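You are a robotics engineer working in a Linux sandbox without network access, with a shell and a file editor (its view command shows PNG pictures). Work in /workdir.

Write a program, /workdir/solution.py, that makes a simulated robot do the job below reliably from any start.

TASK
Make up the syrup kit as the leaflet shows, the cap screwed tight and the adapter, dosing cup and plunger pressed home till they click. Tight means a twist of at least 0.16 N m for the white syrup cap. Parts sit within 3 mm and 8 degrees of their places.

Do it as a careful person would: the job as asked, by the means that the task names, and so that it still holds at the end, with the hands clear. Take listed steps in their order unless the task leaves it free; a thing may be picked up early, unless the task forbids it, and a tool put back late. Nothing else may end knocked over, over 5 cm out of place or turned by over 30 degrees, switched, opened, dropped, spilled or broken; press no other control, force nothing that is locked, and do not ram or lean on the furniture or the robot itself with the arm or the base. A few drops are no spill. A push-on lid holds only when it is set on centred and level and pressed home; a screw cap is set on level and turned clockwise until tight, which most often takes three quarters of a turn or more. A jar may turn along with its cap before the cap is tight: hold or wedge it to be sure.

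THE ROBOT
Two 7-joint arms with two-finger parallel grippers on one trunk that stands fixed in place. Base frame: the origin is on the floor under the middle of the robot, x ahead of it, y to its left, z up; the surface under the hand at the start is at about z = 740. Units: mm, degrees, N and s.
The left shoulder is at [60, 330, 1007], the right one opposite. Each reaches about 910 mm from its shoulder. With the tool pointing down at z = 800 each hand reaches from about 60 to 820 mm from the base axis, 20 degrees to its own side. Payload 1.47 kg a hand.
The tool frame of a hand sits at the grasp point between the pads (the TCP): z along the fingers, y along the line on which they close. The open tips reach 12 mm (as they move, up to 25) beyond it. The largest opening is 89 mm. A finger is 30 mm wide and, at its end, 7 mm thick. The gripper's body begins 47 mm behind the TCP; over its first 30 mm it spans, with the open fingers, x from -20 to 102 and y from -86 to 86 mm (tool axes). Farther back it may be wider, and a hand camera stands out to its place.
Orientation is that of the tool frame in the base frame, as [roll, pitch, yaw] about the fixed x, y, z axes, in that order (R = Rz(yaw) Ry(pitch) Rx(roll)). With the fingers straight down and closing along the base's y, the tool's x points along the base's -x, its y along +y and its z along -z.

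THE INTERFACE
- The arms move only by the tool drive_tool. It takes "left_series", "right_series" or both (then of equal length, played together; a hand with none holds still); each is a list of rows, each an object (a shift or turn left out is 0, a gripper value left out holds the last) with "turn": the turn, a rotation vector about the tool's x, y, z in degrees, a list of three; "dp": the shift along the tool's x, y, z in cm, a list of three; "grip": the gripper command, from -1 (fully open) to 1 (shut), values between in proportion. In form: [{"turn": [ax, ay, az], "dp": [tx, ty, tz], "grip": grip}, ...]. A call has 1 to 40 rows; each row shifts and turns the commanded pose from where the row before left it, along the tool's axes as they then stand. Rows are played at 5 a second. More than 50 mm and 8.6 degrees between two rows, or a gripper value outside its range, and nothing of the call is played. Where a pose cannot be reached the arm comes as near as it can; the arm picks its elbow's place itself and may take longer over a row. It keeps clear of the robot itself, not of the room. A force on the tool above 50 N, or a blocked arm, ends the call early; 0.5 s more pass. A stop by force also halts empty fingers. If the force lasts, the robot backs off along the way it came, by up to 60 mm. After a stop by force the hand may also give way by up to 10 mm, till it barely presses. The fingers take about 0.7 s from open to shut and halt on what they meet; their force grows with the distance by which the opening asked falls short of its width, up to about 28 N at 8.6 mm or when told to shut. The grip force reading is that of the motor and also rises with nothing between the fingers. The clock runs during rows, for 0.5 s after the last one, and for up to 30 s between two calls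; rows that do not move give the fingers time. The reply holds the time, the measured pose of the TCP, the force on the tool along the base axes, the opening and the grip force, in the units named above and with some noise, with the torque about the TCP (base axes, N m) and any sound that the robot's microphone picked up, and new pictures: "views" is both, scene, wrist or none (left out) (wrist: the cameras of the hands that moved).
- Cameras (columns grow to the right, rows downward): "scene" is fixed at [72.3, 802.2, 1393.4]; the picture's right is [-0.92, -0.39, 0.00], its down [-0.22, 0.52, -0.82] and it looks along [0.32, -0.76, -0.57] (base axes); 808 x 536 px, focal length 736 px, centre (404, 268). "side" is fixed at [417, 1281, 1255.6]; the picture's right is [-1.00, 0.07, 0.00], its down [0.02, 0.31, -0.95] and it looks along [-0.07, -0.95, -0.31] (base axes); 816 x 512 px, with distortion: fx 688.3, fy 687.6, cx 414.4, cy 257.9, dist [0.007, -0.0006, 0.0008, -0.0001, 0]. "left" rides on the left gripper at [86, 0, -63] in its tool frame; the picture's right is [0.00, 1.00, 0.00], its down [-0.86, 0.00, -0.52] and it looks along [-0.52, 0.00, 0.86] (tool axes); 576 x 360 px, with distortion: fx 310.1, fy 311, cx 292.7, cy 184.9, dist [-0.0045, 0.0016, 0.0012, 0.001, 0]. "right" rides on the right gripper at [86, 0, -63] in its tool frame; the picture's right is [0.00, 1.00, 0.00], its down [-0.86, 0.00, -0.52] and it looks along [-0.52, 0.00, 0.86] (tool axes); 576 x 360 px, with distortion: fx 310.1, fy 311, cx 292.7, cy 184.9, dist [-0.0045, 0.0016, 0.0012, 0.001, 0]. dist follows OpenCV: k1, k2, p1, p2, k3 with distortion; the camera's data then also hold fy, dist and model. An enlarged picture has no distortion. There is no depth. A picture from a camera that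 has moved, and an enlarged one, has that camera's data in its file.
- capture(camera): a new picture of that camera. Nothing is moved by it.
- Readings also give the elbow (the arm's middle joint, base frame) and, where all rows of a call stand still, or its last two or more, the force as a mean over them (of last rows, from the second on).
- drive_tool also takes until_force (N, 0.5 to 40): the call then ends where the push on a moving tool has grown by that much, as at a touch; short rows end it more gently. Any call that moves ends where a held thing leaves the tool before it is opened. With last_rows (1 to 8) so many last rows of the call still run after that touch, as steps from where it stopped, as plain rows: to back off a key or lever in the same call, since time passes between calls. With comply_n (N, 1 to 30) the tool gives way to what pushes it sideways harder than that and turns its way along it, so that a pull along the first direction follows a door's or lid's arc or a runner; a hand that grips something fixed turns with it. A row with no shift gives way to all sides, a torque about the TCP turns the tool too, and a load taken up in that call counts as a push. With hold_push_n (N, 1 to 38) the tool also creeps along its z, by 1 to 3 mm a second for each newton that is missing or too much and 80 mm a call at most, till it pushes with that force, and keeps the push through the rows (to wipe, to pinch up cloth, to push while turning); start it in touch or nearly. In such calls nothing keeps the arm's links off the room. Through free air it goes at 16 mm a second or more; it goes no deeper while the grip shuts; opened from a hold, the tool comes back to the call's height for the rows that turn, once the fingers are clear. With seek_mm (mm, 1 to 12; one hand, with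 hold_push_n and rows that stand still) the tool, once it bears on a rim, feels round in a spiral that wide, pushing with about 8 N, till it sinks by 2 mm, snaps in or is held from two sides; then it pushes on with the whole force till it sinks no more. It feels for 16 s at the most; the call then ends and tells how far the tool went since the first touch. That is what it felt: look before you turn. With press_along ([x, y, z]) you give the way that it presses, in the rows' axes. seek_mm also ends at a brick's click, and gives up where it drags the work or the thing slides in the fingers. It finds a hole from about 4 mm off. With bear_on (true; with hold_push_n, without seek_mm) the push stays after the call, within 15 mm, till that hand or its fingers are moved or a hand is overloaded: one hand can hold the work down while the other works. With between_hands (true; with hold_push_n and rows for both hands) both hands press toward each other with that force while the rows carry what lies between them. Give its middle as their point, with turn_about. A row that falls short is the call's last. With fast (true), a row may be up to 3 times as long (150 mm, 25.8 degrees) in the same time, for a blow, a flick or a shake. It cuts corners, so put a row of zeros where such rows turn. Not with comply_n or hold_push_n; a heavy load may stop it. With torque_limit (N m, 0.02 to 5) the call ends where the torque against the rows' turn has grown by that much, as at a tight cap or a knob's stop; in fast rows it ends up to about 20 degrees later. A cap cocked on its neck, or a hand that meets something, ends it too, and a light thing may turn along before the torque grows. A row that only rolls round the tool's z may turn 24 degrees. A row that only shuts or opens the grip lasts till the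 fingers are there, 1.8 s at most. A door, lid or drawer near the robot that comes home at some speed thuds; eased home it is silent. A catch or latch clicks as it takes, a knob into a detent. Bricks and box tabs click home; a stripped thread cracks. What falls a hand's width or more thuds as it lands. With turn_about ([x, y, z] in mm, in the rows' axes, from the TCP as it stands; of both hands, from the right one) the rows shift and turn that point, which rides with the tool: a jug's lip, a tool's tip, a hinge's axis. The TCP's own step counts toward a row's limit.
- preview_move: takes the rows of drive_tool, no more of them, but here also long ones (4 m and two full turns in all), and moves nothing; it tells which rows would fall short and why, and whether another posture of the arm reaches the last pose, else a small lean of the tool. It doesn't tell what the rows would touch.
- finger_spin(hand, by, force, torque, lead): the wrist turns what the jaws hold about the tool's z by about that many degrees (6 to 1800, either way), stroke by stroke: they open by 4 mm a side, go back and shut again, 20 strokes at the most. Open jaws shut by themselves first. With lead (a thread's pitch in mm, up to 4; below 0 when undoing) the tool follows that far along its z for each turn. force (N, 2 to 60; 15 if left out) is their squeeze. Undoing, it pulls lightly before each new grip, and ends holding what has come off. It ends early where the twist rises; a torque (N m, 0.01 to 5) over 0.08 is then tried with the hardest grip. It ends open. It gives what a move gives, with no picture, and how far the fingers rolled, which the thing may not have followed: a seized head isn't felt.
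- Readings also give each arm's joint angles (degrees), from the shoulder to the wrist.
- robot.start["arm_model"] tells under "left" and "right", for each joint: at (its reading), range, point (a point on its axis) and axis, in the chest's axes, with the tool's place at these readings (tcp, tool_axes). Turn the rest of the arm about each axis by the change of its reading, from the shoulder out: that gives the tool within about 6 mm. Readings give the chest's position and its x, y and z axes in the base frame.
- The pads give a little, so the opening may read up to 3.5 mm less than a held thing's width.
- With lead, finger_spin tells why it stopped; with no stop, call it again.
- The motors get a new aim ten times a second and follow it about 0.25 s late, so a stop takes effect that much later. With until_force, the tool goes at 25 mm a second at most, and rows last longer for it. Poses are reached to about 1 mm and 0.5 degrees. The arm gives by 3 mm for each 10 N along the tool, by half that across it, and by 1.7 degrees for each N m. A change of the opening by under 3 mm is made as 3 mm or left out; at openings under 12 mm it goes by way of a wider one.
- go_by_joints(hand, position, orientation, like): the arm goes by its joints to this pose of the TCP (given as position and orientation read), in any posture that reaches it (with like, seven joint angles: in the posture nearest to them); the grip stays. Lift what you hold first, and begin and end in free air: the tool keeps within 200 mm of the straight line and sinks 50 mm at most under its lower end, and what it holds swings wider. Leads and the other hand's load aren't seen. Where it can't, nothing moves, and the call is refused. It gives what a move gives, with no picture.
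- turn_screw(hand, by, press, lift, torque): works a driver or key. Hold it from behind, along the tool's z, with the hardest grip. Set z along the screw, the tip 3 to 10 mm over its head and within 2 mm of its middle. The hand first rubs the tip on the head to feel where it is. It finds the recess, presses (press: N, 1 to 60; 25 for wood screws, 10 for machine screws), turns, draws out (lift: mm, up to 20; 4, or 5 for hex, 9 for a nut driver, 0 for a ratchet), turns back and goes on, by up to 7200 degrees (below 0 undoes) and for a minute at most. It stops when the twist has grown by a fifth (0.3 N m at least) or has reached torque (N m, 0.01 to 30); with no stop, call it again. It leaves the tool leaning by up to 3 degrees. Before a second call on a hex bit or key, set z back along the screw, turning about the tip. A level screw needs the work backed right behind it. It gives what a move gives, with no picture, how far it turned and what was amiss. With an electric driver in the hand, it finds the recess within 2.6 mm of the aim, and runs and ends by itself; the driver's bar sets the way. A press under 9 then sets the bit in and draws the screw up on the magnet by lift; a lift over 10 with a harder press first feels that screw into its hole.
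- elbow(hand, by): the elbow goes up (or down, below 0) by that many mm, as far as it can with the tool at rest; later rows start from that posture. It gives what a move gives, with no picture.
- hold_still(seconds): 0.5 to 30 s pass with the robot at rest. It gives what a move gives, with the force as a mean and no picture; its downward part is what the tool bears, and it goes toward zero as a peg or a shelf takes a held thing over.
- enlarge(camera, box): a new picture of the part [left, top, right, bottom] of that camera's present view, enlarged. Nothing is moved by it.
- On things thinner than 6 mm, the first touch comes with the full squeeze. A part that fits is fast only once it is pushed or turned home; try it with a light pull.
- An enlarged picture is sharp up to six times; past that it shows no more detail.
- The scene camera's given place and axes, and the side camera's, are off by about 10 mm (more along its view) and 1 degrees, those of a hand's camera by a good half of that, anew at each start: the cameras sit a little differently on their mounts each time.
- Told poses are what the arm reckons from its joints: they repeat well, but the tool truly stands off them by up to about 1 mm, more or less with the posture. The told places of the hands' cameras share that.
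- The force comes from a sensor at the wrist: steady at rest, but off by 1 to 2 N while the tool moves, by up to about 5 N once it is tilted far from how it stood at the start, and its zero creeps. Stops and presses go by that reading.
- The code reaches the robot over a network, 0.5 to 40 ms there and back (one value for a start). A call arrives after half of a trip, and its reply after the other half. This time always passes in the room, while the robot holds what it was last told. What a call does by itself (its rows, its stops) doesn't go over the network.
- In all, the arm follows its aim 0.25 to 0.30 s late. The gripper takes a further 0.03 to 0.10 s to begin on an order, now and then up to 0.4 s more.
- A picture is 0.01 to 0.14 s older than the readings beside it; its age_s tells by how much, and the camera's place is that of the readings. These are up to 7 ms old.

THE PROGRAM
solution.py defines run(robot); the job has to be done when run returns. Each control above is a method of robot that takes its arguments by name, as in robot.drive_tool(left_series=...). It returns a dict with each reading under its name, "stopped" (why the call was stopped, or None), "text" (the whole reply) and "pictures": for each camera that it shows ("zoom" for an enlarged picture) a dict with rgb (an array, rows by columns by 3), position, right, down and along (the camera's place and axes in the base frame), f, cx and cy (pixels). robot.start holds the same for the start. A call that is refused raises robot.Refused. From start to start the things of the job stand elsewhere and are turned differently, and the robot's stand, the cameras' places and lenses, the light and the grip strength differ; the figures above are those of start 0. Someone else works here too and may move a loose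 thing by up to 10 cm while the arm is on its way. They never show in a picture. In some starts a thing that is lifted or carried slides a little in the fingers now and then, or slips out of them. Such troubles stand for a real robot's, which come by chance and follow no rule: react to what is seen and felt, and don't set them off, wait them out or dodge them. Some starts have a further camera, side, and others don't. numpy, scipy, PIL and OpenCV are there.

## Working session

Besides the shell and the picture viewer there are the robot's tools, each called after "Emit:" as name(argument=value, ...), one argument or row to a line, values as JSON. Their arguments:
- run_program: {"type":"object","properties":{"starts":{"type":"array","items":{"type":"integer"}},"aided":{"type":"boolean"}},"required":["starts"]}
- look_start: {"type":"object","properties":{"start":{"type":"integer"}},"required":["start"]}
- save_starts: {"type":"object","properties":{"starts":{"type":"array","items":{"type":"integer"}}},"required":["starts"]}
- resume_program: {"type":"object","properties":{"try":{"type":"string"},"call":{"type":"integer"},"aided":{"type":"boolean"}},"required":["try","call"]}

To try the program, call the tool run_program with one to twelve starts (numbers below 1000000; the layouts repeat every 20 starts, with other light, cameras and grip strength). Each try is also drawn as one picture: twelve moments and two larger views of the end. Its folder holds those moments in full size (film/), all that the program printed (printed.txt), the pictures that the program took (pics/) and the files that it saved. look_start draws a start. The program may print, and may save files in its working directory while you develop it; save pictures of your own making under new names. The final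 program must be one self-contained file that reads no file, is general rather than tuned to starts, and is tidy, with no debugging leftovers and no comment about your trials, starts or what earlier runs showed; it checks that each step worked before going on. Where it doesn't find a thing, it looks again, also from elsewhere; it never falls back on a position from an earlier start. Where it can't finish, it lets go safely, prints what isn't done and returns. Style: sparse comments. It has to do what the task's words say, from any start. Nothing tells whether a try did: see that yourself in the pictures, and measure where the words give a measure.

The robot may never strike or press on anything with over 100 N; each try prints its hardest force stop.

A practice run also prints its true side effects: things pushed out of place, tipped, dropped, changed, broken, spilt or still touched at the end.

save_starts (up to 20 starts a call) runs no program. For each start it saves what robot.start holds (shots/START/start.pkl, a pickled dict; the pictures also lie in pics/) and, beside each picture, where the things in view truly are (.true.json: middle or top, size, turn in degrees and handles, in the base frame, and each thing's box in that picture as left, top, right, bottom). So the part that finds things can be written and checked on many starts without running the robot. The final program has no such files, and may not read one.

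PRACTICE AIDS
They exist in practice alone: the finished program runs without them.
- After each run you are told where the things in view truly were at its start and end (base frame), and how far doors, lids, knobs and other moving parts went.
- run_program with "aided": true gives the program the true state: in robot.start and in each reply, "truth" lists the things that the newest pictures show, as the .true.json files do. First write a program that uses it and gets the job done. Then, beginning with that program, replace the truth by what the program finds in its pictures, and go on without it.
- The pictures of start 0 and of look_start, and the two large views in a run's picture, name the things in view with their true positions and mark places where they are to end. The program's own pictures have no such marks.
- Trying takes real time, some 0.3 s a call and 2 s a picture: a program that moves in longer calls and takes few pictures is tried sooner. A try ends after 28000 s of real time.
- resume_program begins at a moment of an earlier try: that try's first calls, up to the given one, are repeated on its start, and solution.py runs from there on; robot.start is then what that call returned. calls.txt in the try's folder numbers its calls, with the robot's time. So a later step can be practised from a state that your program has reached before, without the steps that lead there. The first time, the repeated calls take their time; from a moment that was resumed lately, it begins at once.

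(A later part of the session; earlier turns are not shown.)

```bash
cd /workdir/dev; cat p3_things.py
```

```text
# ---------------------------------------------------------------- the things on the table

class Thing:
    """Something of known shape, made of boxes, with an outline to know it by. Its pose is None till it is found."""

    def __init__(self, name, marks, boxes):
        self.name, self.marks, self.boxes, self.pose = name, marks, boxes, None

    def point(self, local, pose=None):
        origin, axes = pose or self.pose
        return origin + np.asarray(local, float) @ axes.T

    def distance(self, points):
        local = (points - self.pose[0]) @ self.pose[1]
        return np.min([box_distance(local, *box) for box in self.boxes], 0)

    def hulls(self):
        return [self.point(lattice(*zip(*box))) for box in self.boxes]

    def edges(self, eye):
        return self.marks

    def likeness(self, pose, view):
        return 1.0

    def outline(self, pose, eye):
        outline = self.edges((eye - pose[0]) @ pose[1]) @ pose[1].T
        outline[:, 0] += pose[0]
        return outline


class Part(Thing):
    """A round part. Its origin is the middle of its top; profile has rows of a radius and a depth below that.

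    marks are further rings: a radius, a depth and the way they face (outward, upward). bore shows through a clear wall.
    """

    def __init__(self, name, profile, marks, tint, grasp, side_grasp, rests, on_edge, bore=()):
        super().__init__(name, marks, None)
        self.radii, self.depths = np.array(profile, float).T
        self.height, self.radius = self.depths[-1], self.radii.max()
        self.tint, self.grasp, self.side_grasp, self.bore = np.array(tint), grasp, side_grasp, bore
        self.rests, self.on_edge = rests, on_edge
        faces = np.vstack([[0, 1], unit(np.column_stack([np.diff(self.depths), np.diff(self.radii)])), [0, -1]])
        corners = [(r, d, faces[i], faces[i + 1]) for i, (r, d) in enumerate(profile)]
        corners += [(r, d, face, face) for r, d, face in marks]
        rims, normals, sharp = [], [], []
        for r, d, above, below in corners:
            rims.append(ring(-d * UP, r, int(np.clip(3.5 * r, 10, 56))))
            outward = unit(rims[-1][:, 0] * LEVEL)
            normals.append(np.stack([outward * face[0] + UP * face[1] for face in (above, below)], 1))
            sharp += [not 0.8 < np.dot(above, below) < 1] * len(outward)
        self.rims, self.normals, self.sharp = np.vstack(rims), np.vstack(normals), np.array(sharp)

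    def distance(self, points):
        local = (points - self.pose[0]) @ self.pose[1]
        flat = np.stack([np.hypot(local[..., 0], local[..., 1]), -local[..., 2]], -1)
        return np.min([box_distance(flat, (-99, d0), (max(r0, r1), d1)) for r0, r1, d0, d1 in self.stages()], 0)

    def stages(self):
        return [s for s in zip(self.radii, self.radii[1:], self.depths, self.depths[1:]) if s[3] > s[2]]

    def hulls(self):
        return [self.point(self.rims[:, 0])]

    def spheres(self):
        """Rows of x, y, z and radius that roughly fill the part."""
        depths = np.linspace(min(self.height / 2, 8), self.height - min(self.height / 2, 8), int(self.height / 10))
        return np.column_stack([-np.outer(depths, UP), np.interp(depths, self.depths, self.radii) + 2])

    def drop(self, axis):
        """How far the origin lies above the lowest point when the part leans along axis."""
        return float(np.max(self.depths * axis[2] + self.radii * np.hypot(axis[0], axis[1])))

    def width(self, start, end):
        return 2 * np.interp(np.linspace(start, end, 30), self.depths, self.radii).max()

    def holds(self, level):
        """Ways to take the part as it stands or lies: the fingers' slant to its axis, its pose in the tool frame, its width."""
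        lean = angle(self.pose[1][:, 2], UP)
        if 45 < lean < 125:
            depth, middle = self.side_grasp, self.point(-self.side_grasp * UP)
            bite = min(middle[2] - level(middle) - 3, 17)
            ways = [(lean - tilt, 0, share * bite - 15.5 * abs(np.sin(np.radians(tilt))), self.width(depth - 7, depth))
                    for tilt in (45, 35, 22, 0, -25)[:5 if self.height > 15 else 4] for share in (1, 0.6)]
        elif lean <= 45:
            depth = self.grasp
            ways = [(slant, 9 if slant else 0, 0, self.width(0, depth)) for slant in (0, 17, 34)]
        else:
            depth = max(self.height - 10, 8)
            ways = [(slant, -9, 0, self.width(depth, self.height)) for slant in (135, 155)]
        for slant, along_tips, past_axis, width in ways:
            for side in (1, -1) if slant else (1,):
                axes = rot([0, side * slant, 0]) @ downward(0)
                origin = [side * along_tips, 0, finger_reach(width)] - axes @ [-side * past_axis, 0, -depth]
                yield slant, (origin, axes), width

    def likeness(self, pose, view):
        """How well the colour at that pose agrees with the part's own."""
        depths = np.linspace(0.5, self.height / 2, 5)
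        inside = np.vstack([ring(-d * UP, 0.7 * np.interp(d, self.depths, self.radii), 12)[:, 0] for d in depths])
        points = self.point(inside, pose)
        if view.shows(points).sum() < 5:
            return 0.0
        misses = np.linalg.norm(chroma(sample(view.shade, view.project(points[view.shows(points)]))) - self.tint, axis=-1)
        return float(np.clip(1.7 - np.percentile(misses, 30) / 0.35, 0, 1))

    def edges(self, eye):
        def flanks(stages):
            for r0, r1, d0, d1 in stages:
                cosine = (r0 - (r1 - r0) / (d1 - d0) * (eye[2] + d0)) / max(np.hypot(eye[0], eye[1]), 1e-6)
                for side in (1, -1) if abs(cosine) < 0.97 and d1 - d0 > 2.2 else ():
                    outward = heading(azimuth(eye) + side * np.degrees(np.arccos(cosine)))
                    count = int((d1 - d0) * length(unit(eye) * LEVEL) / (2 if self.bore else 1.2)) + 1
                    yield line(r0 * outward - d0 * UP, r1 * outward - d1 * UP, count)

        facing = (self.normals * (eye - self.rims[:, :1])).sum(-1) > 0
        outline = np.vstack([self.rims[np.where(self.sharp, facing.any(1), facing[:, 0] != facing[:, 1])], *flanks(self.stages())])
        points, rays = outline[:, :1], eye - outline[:, :1]
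        depths = np.concatenate([self.depths[:-1] + 0.01, np.linspace(0, self.height, 30)])
        shares = (-depths - points[..., 2]) / np.where(rays[..., 2], rays[..., 2], 1e-9)
        away = np.linalg.norm((points + shares[..., None] * rays)[..., :2], axis=-1)
        hidden = ((shares > 0.002) & (away < np.interp(depths, self.depths, self.radii) - 0.08)).any(1)
        return np.vstack([outline[~hidden], *flanks(self.bore)])


Seat = namedtuple('Seat', 'base mouth depth enough')


class Room:
    BIG_HOLE, SMALL_HOLE, PLUNGER_STAND = [-22.05, 0, 0], [34.07, 0, 0], [-40, -175, 80]

    def __init__(self):
        self.wall = -545.0
        self.board = Thing('board', rectangle((-150, -330), (150, 330), 8), [((-150, -330, -8), (150, 330, 0))])
        self.stands = Thing('stands', None, [((-56, y - 16, 0), (-24, y + 16, 26)) for y in (-175, -120)])
        self.holder = Thing('holder', np.vstack([rectangle((-52.07, -28), (52.07, 28), 4), ring(self.BIG_HOLE, 20.65, 48),
                                                 ring(self.SMALL_HOLE, 8.18, 24)]), [((-52, -28, -36), (52, 28, 0))])
        self.leaflet = Thing('leaflet', np.vstack([rectangle((38, 15), (165, 85), 5), ring([73, 50, 0], 24, 30)]),
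                             [((-215, -10, -120), (215, 300, 3))])
        top, side, far_side = (0, 1), (1, 0), (-1, 0)
        self.bottle = Part('bottle', [(12.47, 0), (12.47, 17.5), (17.2, 23.5), (20.1, 33), (20.1, 92.2), (18.3, 94)],
                           [(9.35, 0, top), *((20.1, d, side) for d in (35.5, 43.9, 77.5))], (0.25, -0.1), 16, 55, [0, 90], [])
        self.adapter = Part('adapter', [(12.05, 0), (12.05, 1.8), (9.05, 1.8), (9.05, 11.2), (7.8, 12.6)], [(2.15, 0, top)],
                            (-0.5, -0.05), 4, 7, [0, 72, 180], [25, 40])
        self.cap = Part('cap', [(14.85, 0), (15.9, 1.15), (15.9, 20)], [(16.1, 2.3, side)], (0, 0), 12, 10, [0, 90, 180], [16, 25])
        self.cup = Part('cup', [(18, 0), (18, 20.3)], [(18, -1, far_side), *((18, d, side) for d in (5, 10, 15))],
                        (0, 0), 9, 10, [0, 90, 180], [15, 23])
        self.barrel = Part('barrel', [(13, 0), (13, 2), (7.6, 2), (7.6, 66.8), (5.2, 70), (2, 70), (2, 76)],
                           [(6.3, 0, top)], (0, 0), 8, 35, [85], [78, 93], bore=[(6.3, 6.3, 6, 66)])
        self.plunger = Part('plunger', [(9, 0), (9, 2), (5.17, 2), (5.17, 72.6), (5.6, 72.6), (5.6, 77.5), (4.45, 80)], [],
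                            (0.35, 0.65), 8, 32, [87], [80, 94])
        self.parts = [self.bottle, self.adapter, self.cap, self.cup, self.barrel, self.plunger]
        self.seats = {self.bottle: Seat(self.holder, self.BIG_HOLE, 32, 20),
                      self.adapter: Seat(self.bottle, [0, 0, 0], 10.8, 6),
                      self.cap: Seat(self.adapter, [0, 0, 0], 16.3, 7),
                      self.cup: Seat(self.cap, [0, 0, 0], 20.3, 10),
                      self.barrel: Seat(self.holder, self.SMALL_HOLE, 32, 16),
                      self.plunger: Seat(self.barrel, [0, 0, 0], 65, 40)}
        self.kit, self.clicks = [self.holder], 0

    def over_seat(self, part, depth):
        """The part's pose when its lower end is that deep in its seat."""
        seat = self.seats[part]
        return seat.base.point(seat.mouth) + (part.height - depth) * UP, np.eye(3)

    def is_seated(self, part):
        seat = self.seats[part]
        if seat.base not in self.kit:
            return False
        off = part.point(-part.height * UP) - seat.base.point(seat.mouth)
        return length(off * LEVEL) < 5 and -off[2] > seat.enough and angle(part.pose[1][:, 2], UP) < 8

    def made_places(self, part):
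        """Lists of poses that a part may have in a place made for it: its seat, and the plunger's stand."""
        seat = self.seats[part]
        if seat.base in self.kit:
            yield [self.over_seat(part, depth) for depth in np.arange(seat.depth, 0.6 * seat.enough, -4)]
        if part is self.plunger:
            yield [(self.board.point(self.PLUNGER_STAND), np.eye(3))]

    def shift_kit(self, thing, pose):
        """Sets a thing's pose; where it belongs to the kit, the rest of that goes along."""
        if thing in self.kit:
            moved = pose if thing is self.holder else (self.holder.pose[0] + pose[0] - thing.pose[0], self.holder.pose[1])
            for member in self.kit[::-1]:
                member.pose = compose(moved, relative(self.holder.pose, member.pose))
        thing.pose = pose

    def things(self, ignore=()):
        things = [self.board, self.stands, self.holder, self.leaflet, *self.parts]
        return [thing for thing in things if thing.pose and thing not in ignore]

    def distance(self, points, ignore=()):
        """To the table, the wall on the right, the robot's stand and the things found so far."""
        bounds = [points[..., 2] - TABLE_Z, points[..., 1] - self.wall, box_distance(points, (-300, -420, 0), (130, 420, 880))]
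        return np.min(bounds + [thing.distance(points) for thing in self.things(ignore)], 0)

    def level(self, point):
        """The height of the board or the table under a point."""
        return BOARD_Z if self.off_board(point) < 0 else TABLE_Z

    def off_board(self, points):
        """How far points lie beyond the board's edge, seen from above."""
        return box_distance(((points - self.board.pose[0]) @ self.board.pose[1])[..., :2], (-150, -330), (150, 330))

    def seen(self, thing):
        """A function that gives what a view shows of the thing's outline at a pose."""
        def outline_at(pose, view):
            outline = thing.outline(pose, view.eye)
            outline = outline[view.shows(outline[:, 0])]
            path = outline[:, :1] + np.geomspace(1.5, 200, 24)[:, None] * unit(view.eye - outline[:, :1])
            for other in self.things([thing, self.board, self.leaflet]):
                carried = thing is self.holder and other in self.kit
                clear = (other.distance(thing.point((path - pose[0]) @ pose[1]) if carried else path) > -0.3).all(1)
                outline, path = outline[clear], path[clear]
            return outline
        return outline_at

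    def search(self, thing, view, poses, span, cell, spread, tries=3, frame=np.eye(3)):
        """Tries the poses, shifted by up to span along the frame's x and y, and fits the best; returns it and its merit."""
        outline_at = self.seen(thing)
        outlines = [thing.outline(pose, view.eye) if np.max(span) > 20 else outline_at(pose, view) for pose in poses]
        choices = [(pose, outline) for pose, outline in zip(poses, outlines) if len(outline) >= 12]
        if not choices:
            return None, 0.0
        middle = np.vstack([outline[:, 0] for _, outline in choices]).mean(0)
        found = scan(view, [outline for _, outline in choices], (middle, frame), span, cell)
        results = []
        for i in np.argsort([-score for score, _ in found])[:tries]:
            pose = choices[i][0]
            pose, support = fit(outline_at, (pose[0] + found[i][1], pose[1]), [view], spread, 2.5 * cell, frame)
            shown = len(outline_at(pose, view)) / len(thing.outline(pose, view.eye))
            results.append((pose, support * min(1.0, shown / 0.5) * thing.likeness(pose, view)))
        return max(results, key=lambda result: result[1])

    def confirm(self, thing, pose, views, spread, reach, slack):
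        """Fits a pose to several views at once; returns it and its merit."""
        outline_at = self.seen(thing)
        pose, support = fit(outline_at, pose, views, spread, reach, slack=slack)
        outlines = [outline_at(pose, view) for view in views]
        clear, like = np.average([(clarity(view, outline), thing.likeness(pose, view)) for view, outline in zip(views, outlines)],
                                 0, [len(outline) + 0.1 for outline in outlines])
        return pose, np.sqrt(support * clear) * like

    def measure(self, thing, views, tilt):
        """The pose of a thing near where it was, and its merit. tilt: how far it may lean unexpectedly."""
        middle, spread = np.vstack(thing.hulls()).mean(0), [5, 5, 2, tilt, tilt, 3]
        turns = range(-12, 13, 2) if 45 < angle(thing.pose[1][:, 2], UP) < 135 else [0]
        poses = [compose((middle, rot(turn * UP)), (thing.pose[0] - middle, thing.pose[1])) for turn in turns]
        found = [self.search(thing, view, poses, 12, 0.5, spread) for view in views]
        fits = [self.confirm(thing, pose, views, spread, 1.2, 0.3) for pose, _ in found if pose]
        return max(fits, key=lambda result: result[1], default=(None, 0))

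    def measure_held(self, part, view, tool, hold):
        """The pose in the tool frame of a part that may have slid or swung between the fingers, and its merit."""
        axis, side, found = tool[1] @ hold[1][:, 2], tool[1][:, 1], []
        if abs(axis @ unit(part.point(-part.height / 2 * UP, compose(tool, hold)) - view.eye)) > 0.9:
            axis = np.cross(axis, side)
        normal = unit(np.cross(side, axis))
        frame = np.column_stack([side, np.cross(normal, side), normal])
        for swings, span, spread in ([0], 3, [0.5, 1.5, 0.3, 2, 1, 1]), (range(-24, 25, 3), (4, 12), [1, 4, 1, 5, 3, 3]):
            poses = [compose(tool, compose((PADS, rot([0, swing, 0])), (hold[0] - PADS, hold[1]))) for swing in swings]
            found.append(self.search(part, view, poses, span, 0.4, spread, 4, frame))
        pose, merit = found[found[1][1] > found[0][1] + 0.12]
        return pose and relative(tool, pose), merit

    def find_flat(self, thing, view):
        """Looks for the board, the holder or the leaflet in a wide picture: anywhere, or round where it was."""
        middle, yaws, slope, cell = {
            self.board: ([470, 0, BOARD_Z], np.arange(-14, 15, 2), 0, 5.0),
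            self.holder: ([470, 0, HOLDER_Z], np.arange(0, 360, 6), 0, 2.5),
            self.leaflet: ([700, 0, TABLE_Z], np.arange(-125, -54, 3), 62, 2.5)}[thing]
        middle, span = (thing.pose[0], 130) if thing.pose else (np.array(middle, float), 400)
        poses = [(middle, rot([0, 0, yaw]) @ rot([slope, 0, 0])) for yaw in yaws]
        return self.search(thing, view, poses, span, cell, [9, 9, 4, 0.5, 0.5, 4], 5)

    def find_part(self, part, view, spot):
        """Looks for a part round the place where a spot is seen; yields a pose and its merit for each way it may rest."""
        size, off_board = np.hypot(part.height / 2, part.radius), self.off_board(spot)
        near = view.project(spot + lattice(np.arange(-14, 15, 2), np.arange(-14, 15, 2), [0]))
        if np.percentile(np.linalg.norm(chroma(sample(view.shade, near)) - part.tint, axis=-1), 8) > 0.3:
            return
        level = HOLDER_Z if spot[2] > HOLDER_Z else BOARD_Z if off_board < 8 else TABLE_Z
        ways = [([lean], level, 4 if lean % 180 else 0.3) for lean in part.rests]
        if abs(off_board) < size + 5:
            ways.append((part.on_edge, TABLE_Z, 4))
        for leans, floor, sway in ways:
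            poses = []
            for lean in leans:
                for yaw in np.linspace(0, 360, int(3 * size * np.sin(np.radians(lean))) + 1, endpoint=False):
                    axis = rot([0, 0, yaw]) @ rot([0, lean, 0]) @ UP
                    middle = view.onto(view.project(spot), floor + part.drop(axis) - axis[2] * part.height / 2)
                    pose = middle + axis * part.height / 2, upright(axis)
                    lowest = part.point(part.rims[(part.rims[:, 0] @ pose[1][2]).argmin(), 0], pose)
                    if leans is not part.on_edge or self.off_board(lowest) - self.off_board(middle) > 0.3 * size:
                        poses.append(pose)
            yield self.search(part, view, poses, 14 + 0.5 * size, 1.0, [5, 5, sway / 4, sway, sway, 3])

    def verify(self, part, pose, views):
        """Fits a guessed pose to the views that show it best, one from each place; returns it and its merit."""
        shown = sorted(((view.shows(part.outline(pose, view.eye)[:, 0]).mean(), view) for view in views), key=lambda pair: pair[0])
        views = list({tuple(view.eye.round(-1)): view for share, view in shown if share >= 0.7 * shown[-1][0]}.values())
        sway = 0.3 if abs(pose[1][2, 2]) > 0.9998 else 3
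        pose, merit = max((self.confirm(part, pose, views, [5, 5, sway, sway, sway, 3], reach, 1.0) for reach in (5, 2)),
                          key=lambda result: result[1])
        usual = angle(pose[1][:, 2], UP) < 45 or part is self.barrel
        return pose, merit * (1 if usual else 0.8) * (1 if len(views) > 1 else 0.9) * min(1.0, shown[-1][0] / 0.7)

    def recognise(self, guesses, views):
        """Gives each part the guessed pose that holds up best in all views, with no two parts in one place."""
        checked = []
        for part in self.parts:
            tried = []
            for _, pose, merit in sorted((guess for guess in guesses if guess[0] is part), key=lambda guess: -guess[2]):
                if merit > 0.28 and len(tried) < 10 and all(length(pose[0] - other) > 3 for other in tried):
                    tried.append(pose[0])
                    checked.append((part, *self.verify(part, pose, views)))
        for part, pose, merit in sorted(checked, key=lambda guess: -guess[2]):
            middle = part.point(-part.height / 2 * UP, pose)
            if merit > 0.35 and not part.pose and all(other.distance(middle) > 4 for other in self.parts
                                                      if other.pose and other not in self.kit):
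                part.pose = pose
                if self.is_seated(part):
                    self.kit.append(part)

    def spots(self, view):
        """Places on the table where something stands out that is none of the known things, the clearest first."""
        grid = np.stack(np.meshgrid(*map(np.arange, view.size)), -1)
        places = view.onto(grid, BOARD_Z)
        off_board = self.off_board(places)
        odd = np.full(off_board.shape, 0.4, np.float32)
        for outside in off_board, -off_board:
            nearest = ndimage.distance_transform_edt(outside > -7, return_distances=False, return_indices=True)
            ground = cv2.medianBlur(np.clip(view.shade[tuple(nearest)] * 45, 0, 255).astype(np.uint8), 55) / np.float32(45)
            change = blur(view.shade - ground, 1.2)
            light = change.mean(-1)
            contrast = np.linalg.norm(chroma(change), axis=-1) + 0.25 * np.maximum(light, 0) + 0.3 * np.maximum(-light - 0.35, 0)
            odd = np.where(outside < 3, np.minimum(odd, contrast), odd)
        free = ((off_board < 110) & ((places - self.board.pose[0]) @ self.board.pose[1][:, 0] > -178)).astype(np.uint8)
        for hull in [hull for thing in self.things([self.board]) for hull in thing.hulls()]:
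            if ((hull - view.eye) @ view.axes[:, 2]).min() > 20:
                cv2.fillConvexPoly(free, cv2.convexHull(view.project(hull).astype(np.int32)), 0)
        for *centre, radius in view.screen:
            cv2.circle(free, view.project(np.array(centre)).astype(int).tolist(), int(1.4 * radius * view.scale(centre)), 0, -1)
        odd = blur(cv2.morphologyEx(odd * cv2.erode(free, np.ones((5, 5))), cv2.MORPH_OPEN, np.ones((4, 4))), 4)
        peaks = (odd == ndimage.maximum_filter(odd, 17)) & (odd > 0.03)
        return view.onto(grid[peaks][np.argsort(-odd[peaks])], BOARD_Z + 8)
```

```bash
cd /workdir/dev; cat p4_arm.py p5_look.py
```

```text
# ---------------------------------------------------------------- moving

class Arm:
    def __init__(self, robot, hand, room):
        self.robot, self.hand, self.room = robot, hand, room
        self.chain = Chain(robot.start, hand)
        self.mount = np.zeros(6)
        self.reply = robot.start
        self.part = self.hold = self.other = None
        centres, radii = self.chain.spheres(self.joints, gripper_spheres(FULL_OPENING))
        room.wall = min(room.wall, (centres[0, :, 1] - radii).min() - 15)

    def reading(self, name):
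        return np.array(self.reply[f'{self.hand}_{name}'], float)

    @property
    def pose(self):
        return self.reading('position'), Rotation.from_euler('xyz', self.reading('orientation'), degrees=True).as_matrix()

    @property
    def joints(self):
        return self.reading('joint angles')

    @property
    def opening(self):
        return float(self.reading('width'))

    @property
    def load(self):
        """Spheres, in the tool frame, for the part in the hand."""
        return placed(self.hold, self.part.spheres()) if self.part else np.zeros((0, 4))

    def call(self, control, **arguments):
        """Calls one of the robot's controls; returns whether something stopped it."""
        self.reply = self.other.reply = getattr(self.robot, control)(**arguments)
        self.room.clicks += any(re.match('heard.*(snap|click)', row) for row in self.reply['text'].splitlines())
        if self.part and (self.opening < 3 or 'left the tool' in (self.reply['stopped'] or '')):
            lost, self.part = self.part, None
            raise Trouble(f'the {lost.name} slipped out of the fingers')
        return bool(self.reply['stopped'])

    def play(self, rows, **options):
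        return self.call('drive_tool', **{self.hand + '_series': rows}, **options)

    def move(self, position, rotation=None, step=25.0, turn=8.0, **options):
        """A straight move from the measured pose."""
        here = self.pose
        goal = np.array(position, float), here[1] if rotation is None else rotation
        shift, spin = goal[0] - here[0], rotvec(here[1].T @ goal[1])
        count = int(np.clip(np.ceil(max(length(shift) / step, length(spin) / turn)), 1, 40))
        return self.play([{'dp': (shift @ blend(here, goal, i / count)[1] / count / 10).tolist(),
                           'turn': (spin / count).tolist()} for i in range(count)], **options)

    def shift(self, by, **options):
        return self.move(self.pose[0] + by, **options)

    def settle(self, goal, rotation, point, within=0.2):
        """Brings a point that rides with the tool to the goal, correcting what the arm misses."""
        for _ in range(4):
            far = length(compose(self.pose, (point, rotation))[0] - goal) > 3
            if self.move(goal - rotation @ point, rotation, step=8, **({'until_force': 6} if far else {})):
                raise Trouble(f'the {self.hand} hand met something')
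            miss = length(compose(self.pose, (point, rotation))[0] - goal)
            if miss < within:
                break
        if miss > 2:
            raise Trouble(f'the {self.hand} hand fell short')

    def can_move(self, by, margin=10):
        position, R = self.pose
        joints, reached = self.chain.inverse(position + np.outer([0.33, 0.67, 1], by), R, [self.joints] * 3)
        return reached.all() and self.clearance(joints).min() > min(margin, self.clearance(self.joints)[0] - 1)

    def bear(self, force, spot):
        """Pushes down with that force, making up for the arm's drift so as to stay over the spot."""
        position, R = self.pose
        felt, outward = self.reading('force'), unit((position - self.chain.points[0]) * LEVEL)
        slide = (spot - position + 0.15 * felt) * LEVEL - 0.2 * (force - max(felt[2], 0)) * outward
        self.play([{'dp': (slide @ R / 30).tolist()}] * 3 + [{}] * 2, hold_push_n=force, bear_on=True)

    def ease_off(self):
        force = max(self.reading('force')[2], 0)
        self.shift(force * (0.3 * UP + 0.2 * unit((self.pose[0] - self.chain.points[0]) * LEVEL)), step=3)

    def grip(self, opening):
        self.play([{'grip': float(np.clip(1 - 2 * opening / FULL_OPENING, -1, 1))}])
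        return self.opening

    def rest(self, seconds=0.5):
        """Lets the arm come to rest; returns the mean force."""
        self.call('hold_still', seconds=seconds)
        return self.reading('force')

    def screen(self, with_load=True):
        """Spheres, in the base frame, for the fingers and what they hold."""
        spheres = gripper_spheres(self.opening) + [0, 0, 0, 1.5]
        return placed(self.pose, np.vstack([spheres[spheres[:, 0] < 20], self.load[:None if with_load else 0]]))

    def pixels(self, points):
        """Where points lie in the camera's full picture, and how deep."""
        position, R = self.pose
        axes = R @ CAMERA_AXES
        local = (np.atleast_2d(points) - position - R @ CAMERA_PLACE - axes @ self.mount[:3]) @ axes @ rot(self.mount[3:])
        depth = np.maximum(local[:, 2:], 1)
        return CAMERA_CENTRE + CAMERA_FOCAL * local[:, :2] / depth, depth

    def view(self, picture, with_load=True):
        """The camera is taken to ride on the tool as that is read, so that pictures and moves agree."""
        axes = np.array([picture[k] for k in ('right', 'down', 'along')]).T
        place = self.pose[0] + axes @ CAMERA_AXES.T @ CAMERA_PLACE
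        return View({**picture, 'position': place}, self.mount, self.screen(with_load))

    def picture(self):
        self.rest()
        return self.view(self.robot.capture(camera=self.hand)['pictures'][self.hand])

    def close_up(self, points, margin, with_load=True):
        """An enlarged picture that takes in the points, with a margin (mm) around them."""
        pixels, depth = self.pixels(points)
        half = np.ptp(pixels, axis=0) / 2 + CAMERA_FOCAL * margin / depth.min()
        half = CAMERA_SIZE * np.clip((half / CAMERA_SIZE).max(), 1 / 12, 0.48)
        middle = np.clip((pixels.min(0) + pixels.max(0)) / 2, half, CAMERA_SIZE - half)
        box = [int(round(v)) for v in (*(middle - half), *(middle + half))]
        return self.view(self.robot.enlarge(camera=self.hand, box=box)['pictures']['zoom'], with_load)

    def clearance(self, joints, opening=None, ignore=()):
        """For each posture, the least gap to the room and the other arm.

        With an opening given, it is for a plan: the hand is taken to be empty and the other arm parked.
        """
        planned = opening is not None
        hand = gripper_spheres(opening) if planned else np.vstack([gripper_spheres(self.opening), self.load])
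        centres, radii = self.chain.spheres(joints, hand)
        gaps = self.room.distance(centres, ignore) - radii - np.where(radii > 30, 12, 0)
        others, sizes = self.other.chain.spheres(PARKED if planned else self.other.joints, gripper_spheres(FULL_OPENING))
        big, large = radii > 8.5, sizes > 7.5
        between = np.linalg.norm(centres[:, big, None] - others[0, large], axis=-1) - sizes[large]
        gaps[:, big] = np.minimum(gaps[:, big], between.min(-1) - radii[big] - 35)
        return gaps.min(1)

    def postures(self, positions, rotations):
        """Elbow-up postures for a batch of poses, and which of them are reached."""
        positions = np.atleast_2d(positions)
        rotations = np.broadcast_to(rotations, (len(positions), 3, 3))
        way = positions - 200 * rotations[:, :, 2] - self.chain.points[0]
        bearing = np.degrees(np.arctan2(way[:, 1], way[:, 0]))
        yaw = np.degrees(np.arctan2(-rotations[:, 0, 1], rotations[:, 1, 1])) + 180
        joints, reached = np.tile([0.0, 0, 0, 110, 0, 65, 0], (len(positions), 1)), np.zeros(len(positions), bool)
        joints[:, 0] = -self.chain.side * bearing
        joints[:, 6] = (self.chain.side * (yaw - bearing) + 180) % 360 - 180
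        for wrist in (0, 70, -70):
            left = np.flatnonzero(~reached & (np.linalg.norm(way, axis=1) < 780))
            if len(left):
                found, good = self.chain.inverse(positions[left], rotations[left], joints[left] + [0, 0, 0, 0, wrist, 0, 0])
                good &= (np.abs(found[:, 4]) < 120) & (found[:, 5] > -50) & (found[:, 5] < 130) & (found[:, 3] > 25)
                joints[left[good]], reached[left[good]] = found[good], True
        return joints, reached

    def route(self, goal):
        """Postures that lead to the goal, as low as they can while keeping clear of things; None if there are none."""
        here = self.joints
        seeds = np.linspace(here, goal, int(np.abs(goal - here)[:6].max() / 35) + 2)
        tcp, tool = self.chain.forward(seeds)[:2]
        ways = [[goal]] if len(seeds) == 2 else []
        for rise, back in ((0, 0), (50, 0), (120, 30), (200, 80), (280, 140)):
            lifted = tcp + back * unit((self.chain.points[0] - tcp) * LEVEL)
            lifted[:, 2] = np.maximum(tcp[:, 2], max(tcp[[0, -1], 2].min() + rise, tcp[[0, -1], 2].max() if rise else 0))
            vias, reached = self.chain.inverse(lifted, tool, seeds)
            needed = reached & (np.linalg.norm(lifted - tcp, axis=1) > 15)
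            ways.append([via if lift else seed for i, (via, seed, lift) in enumerate(zip(vias, seeds, needed))
                         if lift or 0 < i < len(seeds) - 1] + [goal])
        ways += [[np.append(via[:6], roll), goal] for via in (RAISED, PARKED) for roll in (here[6], goal[6])]
        ends = self.clearance(np.array([here, goal])) - 2
        for margin in (30, 12):
            for way in ways:
                path = np.vstack([np.linspace(a, b, int(np.abs(b - a).max() / 3) + 2) for a, b in zip([here] + way, way)])
                gone = np.linalg.norm(self.chain.forward(path)[0][:, None] - tcp[[0, -1]], axis=-1)
                if (self.clearance(path) >= np.minimum(margin, (ends + np.maximum(gone - 60, 0) / 10).min(1))).all():
                    return way
        return None

    def travel(self, goal, pose=None):
        """Goes by the joints to a posture; pose is the exact pose that the posture stands for."""
        way = self.route(goal)
        if not way:
            raise Trouble(f'there is no free way for the {self.hand} arm')
        for via in way:
            start, count = self.joints, int(np.abs(via - self.joints)[:6].max() / 50) + 1
            for i in range(1, count + 1):
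                joints = start + (via - start) * i / count
                exact = pose and via is goal and i == count
                self.step_to(joints, pose if exact else tuple(v[0] for v in self.chain.forward(joints)[:2]))

    def step_to(self, joints, pose):
        try:
            stopped = self.call('go_by_joints', hand=self.hand, position=pose[0].tolist(), like=joints.tolist(),
                                orientation=Rotation.from_matrix(pose[1]).as_euler('xyz', degrees=True).tolist())
        except self.robot.Refused:
            stopped = np.abs(joints - self.joints).max() > 120 or self.move(*pose)
        if stopped or length(self.pose[0] - pose[0]) > 6:
            raise Trouble(f'the {self.hand} arm did not get to its goal')

    def visit(self, poses):
        """Goes to the first of the poses that can be reached with room to spare; returns whether there was one."""
        joints, reached = self.postures(*map(np.array, zip(*poses)))
        for i in np.flatnonzero(reached & (self.clearance(joints) > 25)):
            if self.route(joints[i]):
                self.travel(joints[i], poses[i])
                return True
        return False

    def park(self):
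        if np.abs(self.joints - PARKED).max() > 8:
            self.travel(PARKED)


def viewpoint(target, yaw, tilt, distance, aside=(0, 0)):
    """The tool's pose from which its camera sees the target at that distance."""
    R = downward(yaw, tilt)
    return target - distance * R @ CAMERA_AXES @ unit([*aside, 1]) - R @ CAMERA_PLACE, R


# ---------------------------------------------------------------- finding things

class Surveyor:
    """Keeps the room's picture of where things are up to date."""

    def __init__(self, room, arms):
        self.room, self.arms = room, arms
        self.ready, self.rounds = False, 0

    def lookouts(self):
        """Takes each arm to places from which it overlooks the table, other ones in each round."""
        middle = self.room.board.pose[0] * [1, 0.8, 1] if self.room.board.pose else np.array([480.0, 0, BOARD_Z])
        swing, out = ((0, 130), (20, 180), (-20, 70), (-8, 230))[self.rounds % 4]
        self.rounds += 1
        for arm in self.arms:
            arm.other.park()
            arm.grip(FULL_OPENING)
            for yaw, tilts, ahead in (180, (20, 10, 0, -10), 0), (0, (36, 25, 15, 5), 0 if self.ready else 200):
                target, yaw = middle + [ahead, out * arm.chain.side, 0], yaw + swing * arm.chain.side
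                if arm.visit([viewpoint(target, yaw, tilt, 450, (0, -0.15)) for tilt in tilts]):
                    yield arm

    def find_fixtures(self):
        room, views = self.room, []
        best = {room.board: (None, 0.72), room.holder: (None, 0.55), room.leaflet: (None, 0.6)}
        while not all(pose for pose, _ in best.values()):
            if len(views) > 12:
                raise Trouble('the board, the holder or the leaflet was not found')
            for arm in self.lookouts():
                views.append((arm, arm.picture()))
                for thing in best:
                    best[thing] = max(best[thing], room.find_flat(thing, views[-1][1]), key=lambda found: found[1])
            for thing in best:
                thing.pose = best[thing][0]
            room.stands.pose = room.board.pose
        for arm in self.arms:
            self.calibrate(arm)
        for arm, view in views:
            view.remount(arm.mount)
        for thing in room.board, room.leaflet:
            self.refit(thing, [view for _, view in views], 14)
        room.stands.pose, self.ready, self.rounds = room.board.pose, True, 0

    def refit(self, thing, views, reach):
        outline_at = self.room.seen(thing)
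        views = [view for view in views if len(outline_at(thing.pose, view)) > 0.4 * len(thing.marks)]
        if views:
            thing.pose = fit(outline_at, thing.pose, views, [9, 9, 2, 0.1, 0.1, 2], reach)[0]

    def calibrate(self, arm):
        """Works out how the camera sits on the hand from close looks at the holder from all sides."""
        room, holder = self.room, self.room.holder
        corners, views, seen = holder.marks[::6, 0], [], []
        arm.other.park()
        behind = azimuth(arm.chain.points[0] - holder.pose[0])
        for yaw, tilt, distance, aside in ((-130, 0, 260, 0), (-50, 15, 230, 0.3), (30, 5, 300, -0.3), (130, 20, 230, 0)):
            if arm.visit([viewpoint(holder.pose[0], behind + yaw * share, tilt + more, distance, (aside, -0.1))
                          for more in (0, -15, 15) for share in (1, 0.8, 1.2, 0.5)]):
                arm.rest()
                view = arm.close_up(holder.hulls()[0], 22)
                pose, merit = room.search(holder, view, [holder.pose], 28, 1.2, [5, 5, 6, 1, 1, 3])
                if merit > 0.55:
                    views.append(view)
                    seen.append(view.project(holder.point(corners, pose)))
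        start = np.concatenate([np.zeros(6), holder.pose[0][:2], [HOLDER_Z, azimuth(holder.pose[1][:, 0])]])

        def misses(x):
            points = holder.point(corners, (x[6:9], rot(x[9] * UP)))
            for view in views:
                view.remount(x[:6])
            return np.concatenate([(view.project(points) - pixels).ravel() / view.scale(x[6:9]) for view, pixels in zip(views, seen)]
                                  + [(x - start) / [5, 5, 5, 0.6, 0.6, 0.6, 10, 10, 1, 3]])

        result = least_squares(misses, start)
        if len(views) < 3 or np.std(result.fun) > 0.5:
            raise Trouble(f'the looks of the {arm.hand} camera at the holder do not agree')
        arm.mount, holder.pose = result.x[:6], (result.x[6:9], rot(result.x[9] * UP))

    def find_holder(self, arm):
        """Looks for the holder in all that the camera sees; returns that view."""
        room, wide = self.room, arm.picture()
        pose, merit = room.find_flat(room.holder, wide)
        if merit > 0.4:
            view = arm.close_up(room.holder.point(room.holder.marks[:, 0], pose), 12)
            pose, merit = room.search(room.holder, view, [pose], 8, 1.0, [5, 5, 1, 0.1, 0.1, 3])
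        if merit > 0.6:
            room.shift_kit(room.holder, pose)
        return wide

    def survey(self, parts):
        """Looks for the parts wherever they may be; the first of them has to be found."""
        room = self.room
        room.kit = [thing for thing in room.kit if thing not in parts]
        for part in parts:
            part.pose = None
        for again in False, True, True:
            missing, views, guesses = [part for part in parts if not part.pose], [], []
            if not missing:
                break
            for arm in self.lookouts():
                wide = self.find_holder(arm)
                for part, poses in [(part, poses) for part in missing for poses in room.made_places(part)]:
                    if wide.shows(poses[0][0]):
                        views.append(arm.close_up(poses[0][0], 55))
                        guesses.append((part, *room.search(part, views[-1], poses, 8, 0.7, [3, 3, 3, 4, 4, 0])))
                on_holder = room.holder.point([[-25, 0, 8], [30, 0, 8]])
                for spot in [*room.spots(wide)[:len(missing) + 4], *(on_holder[wide.shows(on_holder)] if again else ())]:
                    views.append(arm.close_up(spot, 65))
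                    guesses += [(part, *found) for part in missing for found in room.find_part(part, views[-1], spot)]
            room.recognise(guesses, views)
        if not parts[0].pose:
            raise Trouble(f'the {parts[0].name} was not found')

    def look(self, arm, thing, tilt):
        """Measures a thing near the hand, from two places where there is room."""
        room, views = self.room, []
        points = np.vstack(thing.hulls())
        points = points[points[:, 2] > points[:, 2].max() - 35]
        aside = -50 * unit(arm.pose[1][:, 0] * LEVEL)
        if not arm.can_move(aside):
            aside = 45 * UP
        for shift in [None, aside, -aside] if arm.can_move(aside) else [None]:
            if shift is not None:
                arm.shift(shift)
            if len(views) < 2:
                arm.rest()
                views.append(arm.close_up(points, 12))
        pose, support = room.measure(thing, views, tilt)
        if support < 0.45:
            raise Trouble(f'the {thing.name} is not where it was')
        room.shift_kit(thing, pose)
        return support

    def look_in_hand(self, arm, part):
        """The part's pose in the tool frame; None where it isn't made out."""
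        arm.rest()
        view = arm.close_up(part.point(part.rims[:, 0], compose(arm.pose, arm.hold)), 7, with_load=False)
        hold, merit = self.room.measure_held(part, view, arm.pose, arm.hold)
        return hold if merit > 0.33 else None
```

```bash
cd /workdir/dev; cat p6_job.py
```

```text
# ---------------------------------------------------------------- the job

ROLLS = rot(np.outer(np.arange(0, 360, 15), UP))
Reach = namedtuple('Reach', 'worth rotation joints')
Plan = namedtuple('Plan', 'arm hold width opening pick place goal')


class Job:
    def __init__(self, robot):
        room = self.room = Room()
        self.arms = left, right = Arm(robot, 'left', room), Arm(robot, 'right', room)
        left.other, right.other = right, left
        self.eyes = Surveyor(room, self.arms)
        self.to_do = list(room.parts)

    def reach(self, arm, pose, hold, opening, rise=None, ignore=()):
        """The best way for the hand to have a part at that pose, and the posture from which to go there."""
        R = pose[1] @ ROLLS @ hold[1].T
        R = R[R[:, 2, 2] < -0.35]
        if not len(R):
            return None
        positions = pose[0] - R @ hold[0]
        near, reached = arm.postures(positions, R)
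        far, too = arm.chain.inverse(positions + (rise * UP if rise else -65 * R[:, :, 2]), R, near)
        gap, room = arm.clearance(near, opening, ignore), arm.clearance(far, opening, ignore)
        crossing = np.maximum(-arm.chain.side * (positions - 200 * R[:, :, 2])[:, 1], 0)
        strain = (np.abs(near[:, 4]) / 15 + np.maximum(np.abs(near[:, 6]) - 110, 0) / 10 + np.abs(near[:, 6]) / 100
                  + np.maximum(70 - near[:, 3], 0) / 6 + np.maximum(25 - arm.chain.room(far), 0) / 4 + crossing / 70
                  + 2 * ((R @ CAMERA_AXES)[:, 2, 2] > -0.5))
        worth = np.where(reached & too & (gap > 1) & (room > 8), np.minimum(gap, 10) + np.minimum(room, 45) / 6 - strain, -np.inf)
        best = worth.argmax()
        return Reach(worth[best], R[best], far[best]) if np.isfinite(worth[best]) else None

    def picks(self, part, steepest):
        """The possible ways to pick a part up with the fingers slanting no more than that to its axis, the best first."""
        picks = []
        for slant, hold, width in part.holds(self.room.level):
            for arm in self.arms if slant <= steepest else ():
                for spare in 14, 6:
                    pick = self.reach(arm, part.pose, hold, width + spare, ignore=[part])
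                    if pick:
                        pick = pick._replace(worth=pick.worth + spare / 3 - slant / 15)
                        picks.append(Plan(arm, hold, width, width + spare, pick, None, None))
                        break
        return sorted(picks, key=lambda plan: -plan.pick.worth)[:10]

    def complete(self, picks, part, goal):
        """The best of the picks with which the part can be brought to the goal."""
        plans = [plan._replace(place=self.reach(plan.arm, goal, plan.hold, plan.width + 10, 70, [part])) for plan in picks]
        return max((plan for plan in plans if plan.place), key=lambda plan: plan.pick.worth + plan.place.worth, default=None)

    def free_places(self, part):
        """Poses in which the part can be put down on the board: standing before lying, and near the holder."""
        room = self.room
        spots = room.board.point(lattice(np.arange(-100, 61, 40), np.arange(-270, 271, 45), [0]))
        gaps = np.min([thing.distance(spots + 10 * UP) for thing in room.things([room.board, part])], 0)
        spots = spots[np.argsort(np.linalg.norm(spots - room.holder.pose[0], axis=1) - 6 * np.minimum(gaps, 90))[:5]]
        standing = [] if part in (room.barrel, room.plunger) else [UP]
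        for axis in standing + [unit(heading(yaw) + 0.09 * UP) for yaw in (180, 120, 240, 75, 285)]:
            for spot in spots:
                yield spot + axis * LEVEL * part.height / 2 + (part.drop(axis) + 8) * UP, upright(axis)

    def choose(self, part):
        """A plan that takes the part to its seat or, where that can't be done in one go, to a better place."""
        picks = self.picks(part, 68 if part.height > 50 else 0)
        plan = self.complete(picks, part, self.room.over_seat(part, self.room.seats[part].enough))
        if plan and plan.pick.worth > 3:
            return plan
        picks = self.picks(part, 180)
        for goal in self.free_places(part):
            detour = self.complete(picks, part, goal)
            if detour and (not plan or detour.pick.worth > plan.pick.worth + 3):
                return detour._replace(goal=goal)
            if detour:
                break
        if not plan:
            raise Trouble(f'there is no way to take the {part.name}')
        return plan

    def pick_up(self, part):
        for _ in range(3):
            plan, before = self.choose(part), part.pose
            arm = plan.arm
            arm.other.park()
            arm.travel(plan.pick.joints)
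            arm.grip(plan.opening)
            self.eyes.look(arm, part, 6)
            if length(part.pose[0] - before[0]) < 5 and angle(part.pose[1][:, 2], before[1][:, 2]) < 8:
                break
        axis = part.pose[1][:, 2] if angle(part.pose[1][:, 2], UP) > 4 else UP
        R = align(plan.pick.rotation @ plan.hold[1][:, 2], axis) @ plan.pick.rotation
        arm.settle(part.pose[0] - 24 * R[:, 2], R, plan.hold[0], 0.5)
        goal = part.pose[0] - R @ plan.hold[0]
        if arm.move(goal, R, step=5, until_force=5) and length(arm.pose[0] - goal) > 2.5:
            raise Trouble(f'the fingers met something beside the {part.name}')
        arm.hold = relative(arm.pose, (part.pose[0], upright(axis)))
        seen = self.eyes.look_in_hand(arm, part)
        if not seen or length(part.point((PADS - arm.hold[0]) @ arm.hold[1], seen) - PADS) > 4:
            raise Trouble(f'the {part.name} has moved')
        if not -4.5 < arm.grip(0) - plan.width < 1.5:
            raise Trouble(f'the fingers did not shut on the {part.name}')
        arm.part, arm.hold, part.pose = part, (arm.hold[0] * [1, 0, 1], arm.hold[1]), None
        arm.shift(30 * UP, step=6)
        return plan

    def lift(self, arm):
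        """Lifts the part in the hand above everything else."""
        tallest = max(np.vstack(thing.hulls())[:, 2].max() for thing in self.room.things([self.room.leaflet]))
        spheres = placed(arm.pose, arm.load)
        rise = tallest + 15 - (spheres[:, 2] - spheres[:, 3]).min()
        for share in 1, 0.5:
            if rise > 5 and arm.can_move(share * rise * UP):
                arm.shift(share * rise * UP, step=15)
                break

    def carry(self, arm, goal, above):
        """Takes the part in the hand to that far above the goal."""
        way = self.reach(arm, goal, arm.hold, arm.opening + 10, above)
        if not way:
            raise Trouble(f'there is no way to bring the {arm.part.name} to its place')
        self.lift(arm)
        arm.travel(way.joints)

    def let_go(self, arm, opening=None):
        arm.part = None
        arm.grip(opening or arm.opening + 12)
        arm.shift(-30 * arm.pose[1][:, 2], step=8)
        for by in -35 * arm.pose[1][:, 2], 35 * UP:
            if arm.can_move(by):
                arm.shift(by)
                break

    def put_down(self, arm, goal):
        part = arm.part
        self.carry(arm, goal, 45)
        arm.settle(goal[0] + 4 * UP, align(arm.pose[1] @ arm.hold[1][:, 2], goal[1][:, 2]) @ arm.pose[1], arm.hold[0], 1)
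        arm.shift(-22 * UP, step=3, until_force=3)
        part.pose = compose(arm.pose, arm.hold)
        self.let_go(arm)

    def set_in(self, arm, part):
        """Lowers the part in the hand into its seat."""
        room, seat = self.room, self.room.seats[part]
        self.carry(arm, room.over_seat(part, seat.enough), seat.enough + (30 if part is room.bottle else 50))
        self.eyes.look(arm, seat.base, 0.1 if seat.base is room.holder else 1)
        arm.hold = self.eyes.look_in_hand(arm, part) or arm.hold
        mouth, end = seat.base.point(seat.mouth), part.point(-part.height * UP, arm.hold)
        R = align(arm.pose[1] @ arm.hold[1][:, 2], UP) @ arm.pose[1]

        def depth():
            return (mouth - arm.pose[0] - arm.pose[1] @ end)[2]

        arm.settle(mouth + 3 * UP, R, end)
        touched = arm.shift((depth() - min(seat.depth + 4, 45)) * UP, step=2, until_force=3)
        if depth() < seat.enough:
            arm.play([{}] * 3, hold_push_n=8, seek_mm=3.5, press_along=(-UP @ arm.pose[1]).tolist())
        if depth() < seat.enough or not touched and part is not room.plunger:
            raise Trouble(f'the {part.name} did not go into its place')

    def install(self, part):
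        room = self.room
        for _ in range(4):
            plan = self.pick_up(part)
            arm = plan.arm
            if not plan.goal:
                break
            self.lift(arm)
            arm.hold = self.eyes.look_in_hand(arm, part) or arm.hold
            self.put_down(arm, plan.goal)
            self.eyes.look(arm, part, 6)
        else:
            raise Trouble(f'the {part.name} could not be brought into a good position')
        for last in False, False, True:
            try:
                self.set_in(arm, part)
                break
            except Trouble:
                if last or not arm.part:
                    raise
                self.lift(arm)
                self.eyes.find_holder(arm)
        pose, arm.part = compose(arm.pose, arm.hold), None
        if part is room.cap:
            self.screw(arm, 6)
        self.let_go(arm)
        home = room.over_seat(part, room.seats[part].depth)
        part.pose = pose if part is room.plunger else (home[0] + UP, home[1])
        self.eyes.look(arm, part, 3)
        room.kit.append(part)

    def hover(self, part, hold, opening):
        """Brings a hand over a part of the kit; returns the arm."""
        ways = [(arm, self.reach(arm, (part.pose[0], np.eye(3)), hold, opening, ignore=[part])) for arm in self.arms]
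        ways = [(arm, way) for arm, way in ways if way]
        if not ways:
            raise Trouble(f'there is no way to reach the {part.name}')
        arm, way = max(ways, key=lambda pair: pair[1].worth + 5 * (length(pair[0].pose[0] - part.pose[0]) < 150))
        arm.other.park()
        arm.travel(way.joints)
        arm.grip(opening)
        return arm

    def press(self, part):
        """Presses a part with the shut fingertips till it clicks."""
        room, tips = self.room, finger_reach(0) * UP
        arm = self.hover(part, (tips + UP, downward(0)), 0)
        self.eyes.look(arm, part, 2)
        home = room.over_seat(part, room.seats[part].depth)[0]
        arm.settle(part.pose[0] + 4 * UP, align(arm.pose[1][:, 2], -UP) @ arm.pose[1], tips, 0.5)
        if arm.move(arm.pose[0] * LEVEL + (home + tips - 4) * UP, step=2, until_force=4):
            spot = arm.pose[0]
            for force in 6, 12, 18, 24, 30, 36:
                if not room.clicks:
                    arm.bear(force, spot)
        arm.ease_off()
        arm.shift(65 * UP)
        if not room.clicks:
            raise Trouble(f'the {part.name} did not click')
        part.pose = part.pose[0] * LEVEL + home * UP, part.pose[1]

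    def screw(self, arm, push):
        """One clockwise stroke with the cap in the fingers; returns its angle if the twist ended it, else None."""
        spot, before = arm.pose[0], arm.joints[6]
        for force in np.arange(6, push + 1, 6):
            arm.bear(force, spot)
        rows = int(min(160 + arm.chain.side * arm.joints[6], 320) / 8)
        stopped = arm.play([{'turn': [0, 0, 8]}] * max(rows, 1), hold_push_n=push, torque_limit=TWIST, bear_on=True,
                           turn_about=arm.hold[0].tolist())
        tight = stopped and 'torque' in arm.reply['stopped']
        arm.ease_off()
        return abs(arm.joints[6] - before) if tight else None

    def tighten(self, cap):
        """Turns the cap stroke by stroke; pushing down on it keeps the bottle from turning along."""
        _, hold, width = next(cap.holds(self.room.level))
        arm, turned = self.hover(cap, hold, width + 14), None
        for push in 24, 24, 24, 30, 30, 30:
            arm.travel(np.append(arm.joints[:6], arm.chain.side * 160))
            self.eyes.look(arm, cap, 1)
            R = align(arm.pose[1][:, 2], -UP) @ arm.pose[1]
            arm.settle(cap.pose[0] + 16 * UP, R, hold[0], 0.3)
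            arm.move(cap.pose[0] - R @ hold[0], R, step=5, until_force=5)
            if abs(arm.grip(0) - width + 1) > 2.5:
                raise Trouble('the fingers did not shut on the cap')
            arm.hold = hold
            turned = self.screw(arm, push)
            self.let_go(arm, width + 14)
            if turned is not None and turned < 45:
                return
        raise Trouble('the cap did not come tight')

    def free_hands(self):
        """Puts down whatever is held, and takes the hands out of the way."""
        for arm in self.arms:
            if arm.part:
                self.lift(arm)
                self.eyes.find_holder(arm)
                goals = (goal for goal in self.free_places(arm.part) if self.reach(arm, goal, arm.hold, arm.opening + 10, 45))
                self.put_down(arm, next(goals, compose(arm.pose, arm.hold)))
            elif arm.pose[0][2] < 930:
                self.let_go(arm)
        for arm in sorted(self.arms, key=lambda arm: -abs(arm.pose[0][1])):
            arm.park()

    def work(self):
        """Does the steps that are left, beginning with a fresh look at everything."""
        room = self.room
        self.free_hands()
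        if not self.eyes.ready:
            self.eyes.find_fixtures()
        self.eyes.survey(self.to_do)
        while self.to_do:
            part = self.to_do[0]
            if part not in room.kit:
                room.clicks = 0
                self.install(part)
            if part is room.cap:
                self.tighten(part)
            elif part in (room.adapter, room.cup, room.plunger):
                self.press(part)
            self.to_do.pop(0)


def run(robot):
    job = Job(robot)
    for step, tries in (job.work, 10), (job.free_hands, 3):
        for _ in range(tries):
            try:
                step()
                break
            except (Trouble, robot.Refused) as trouble:
                print('Setback:', trouble)
    print('Not done: ' + ', '.join(part.name for part in job.to_do) if job.to_do else 'The kit is made up.')
```

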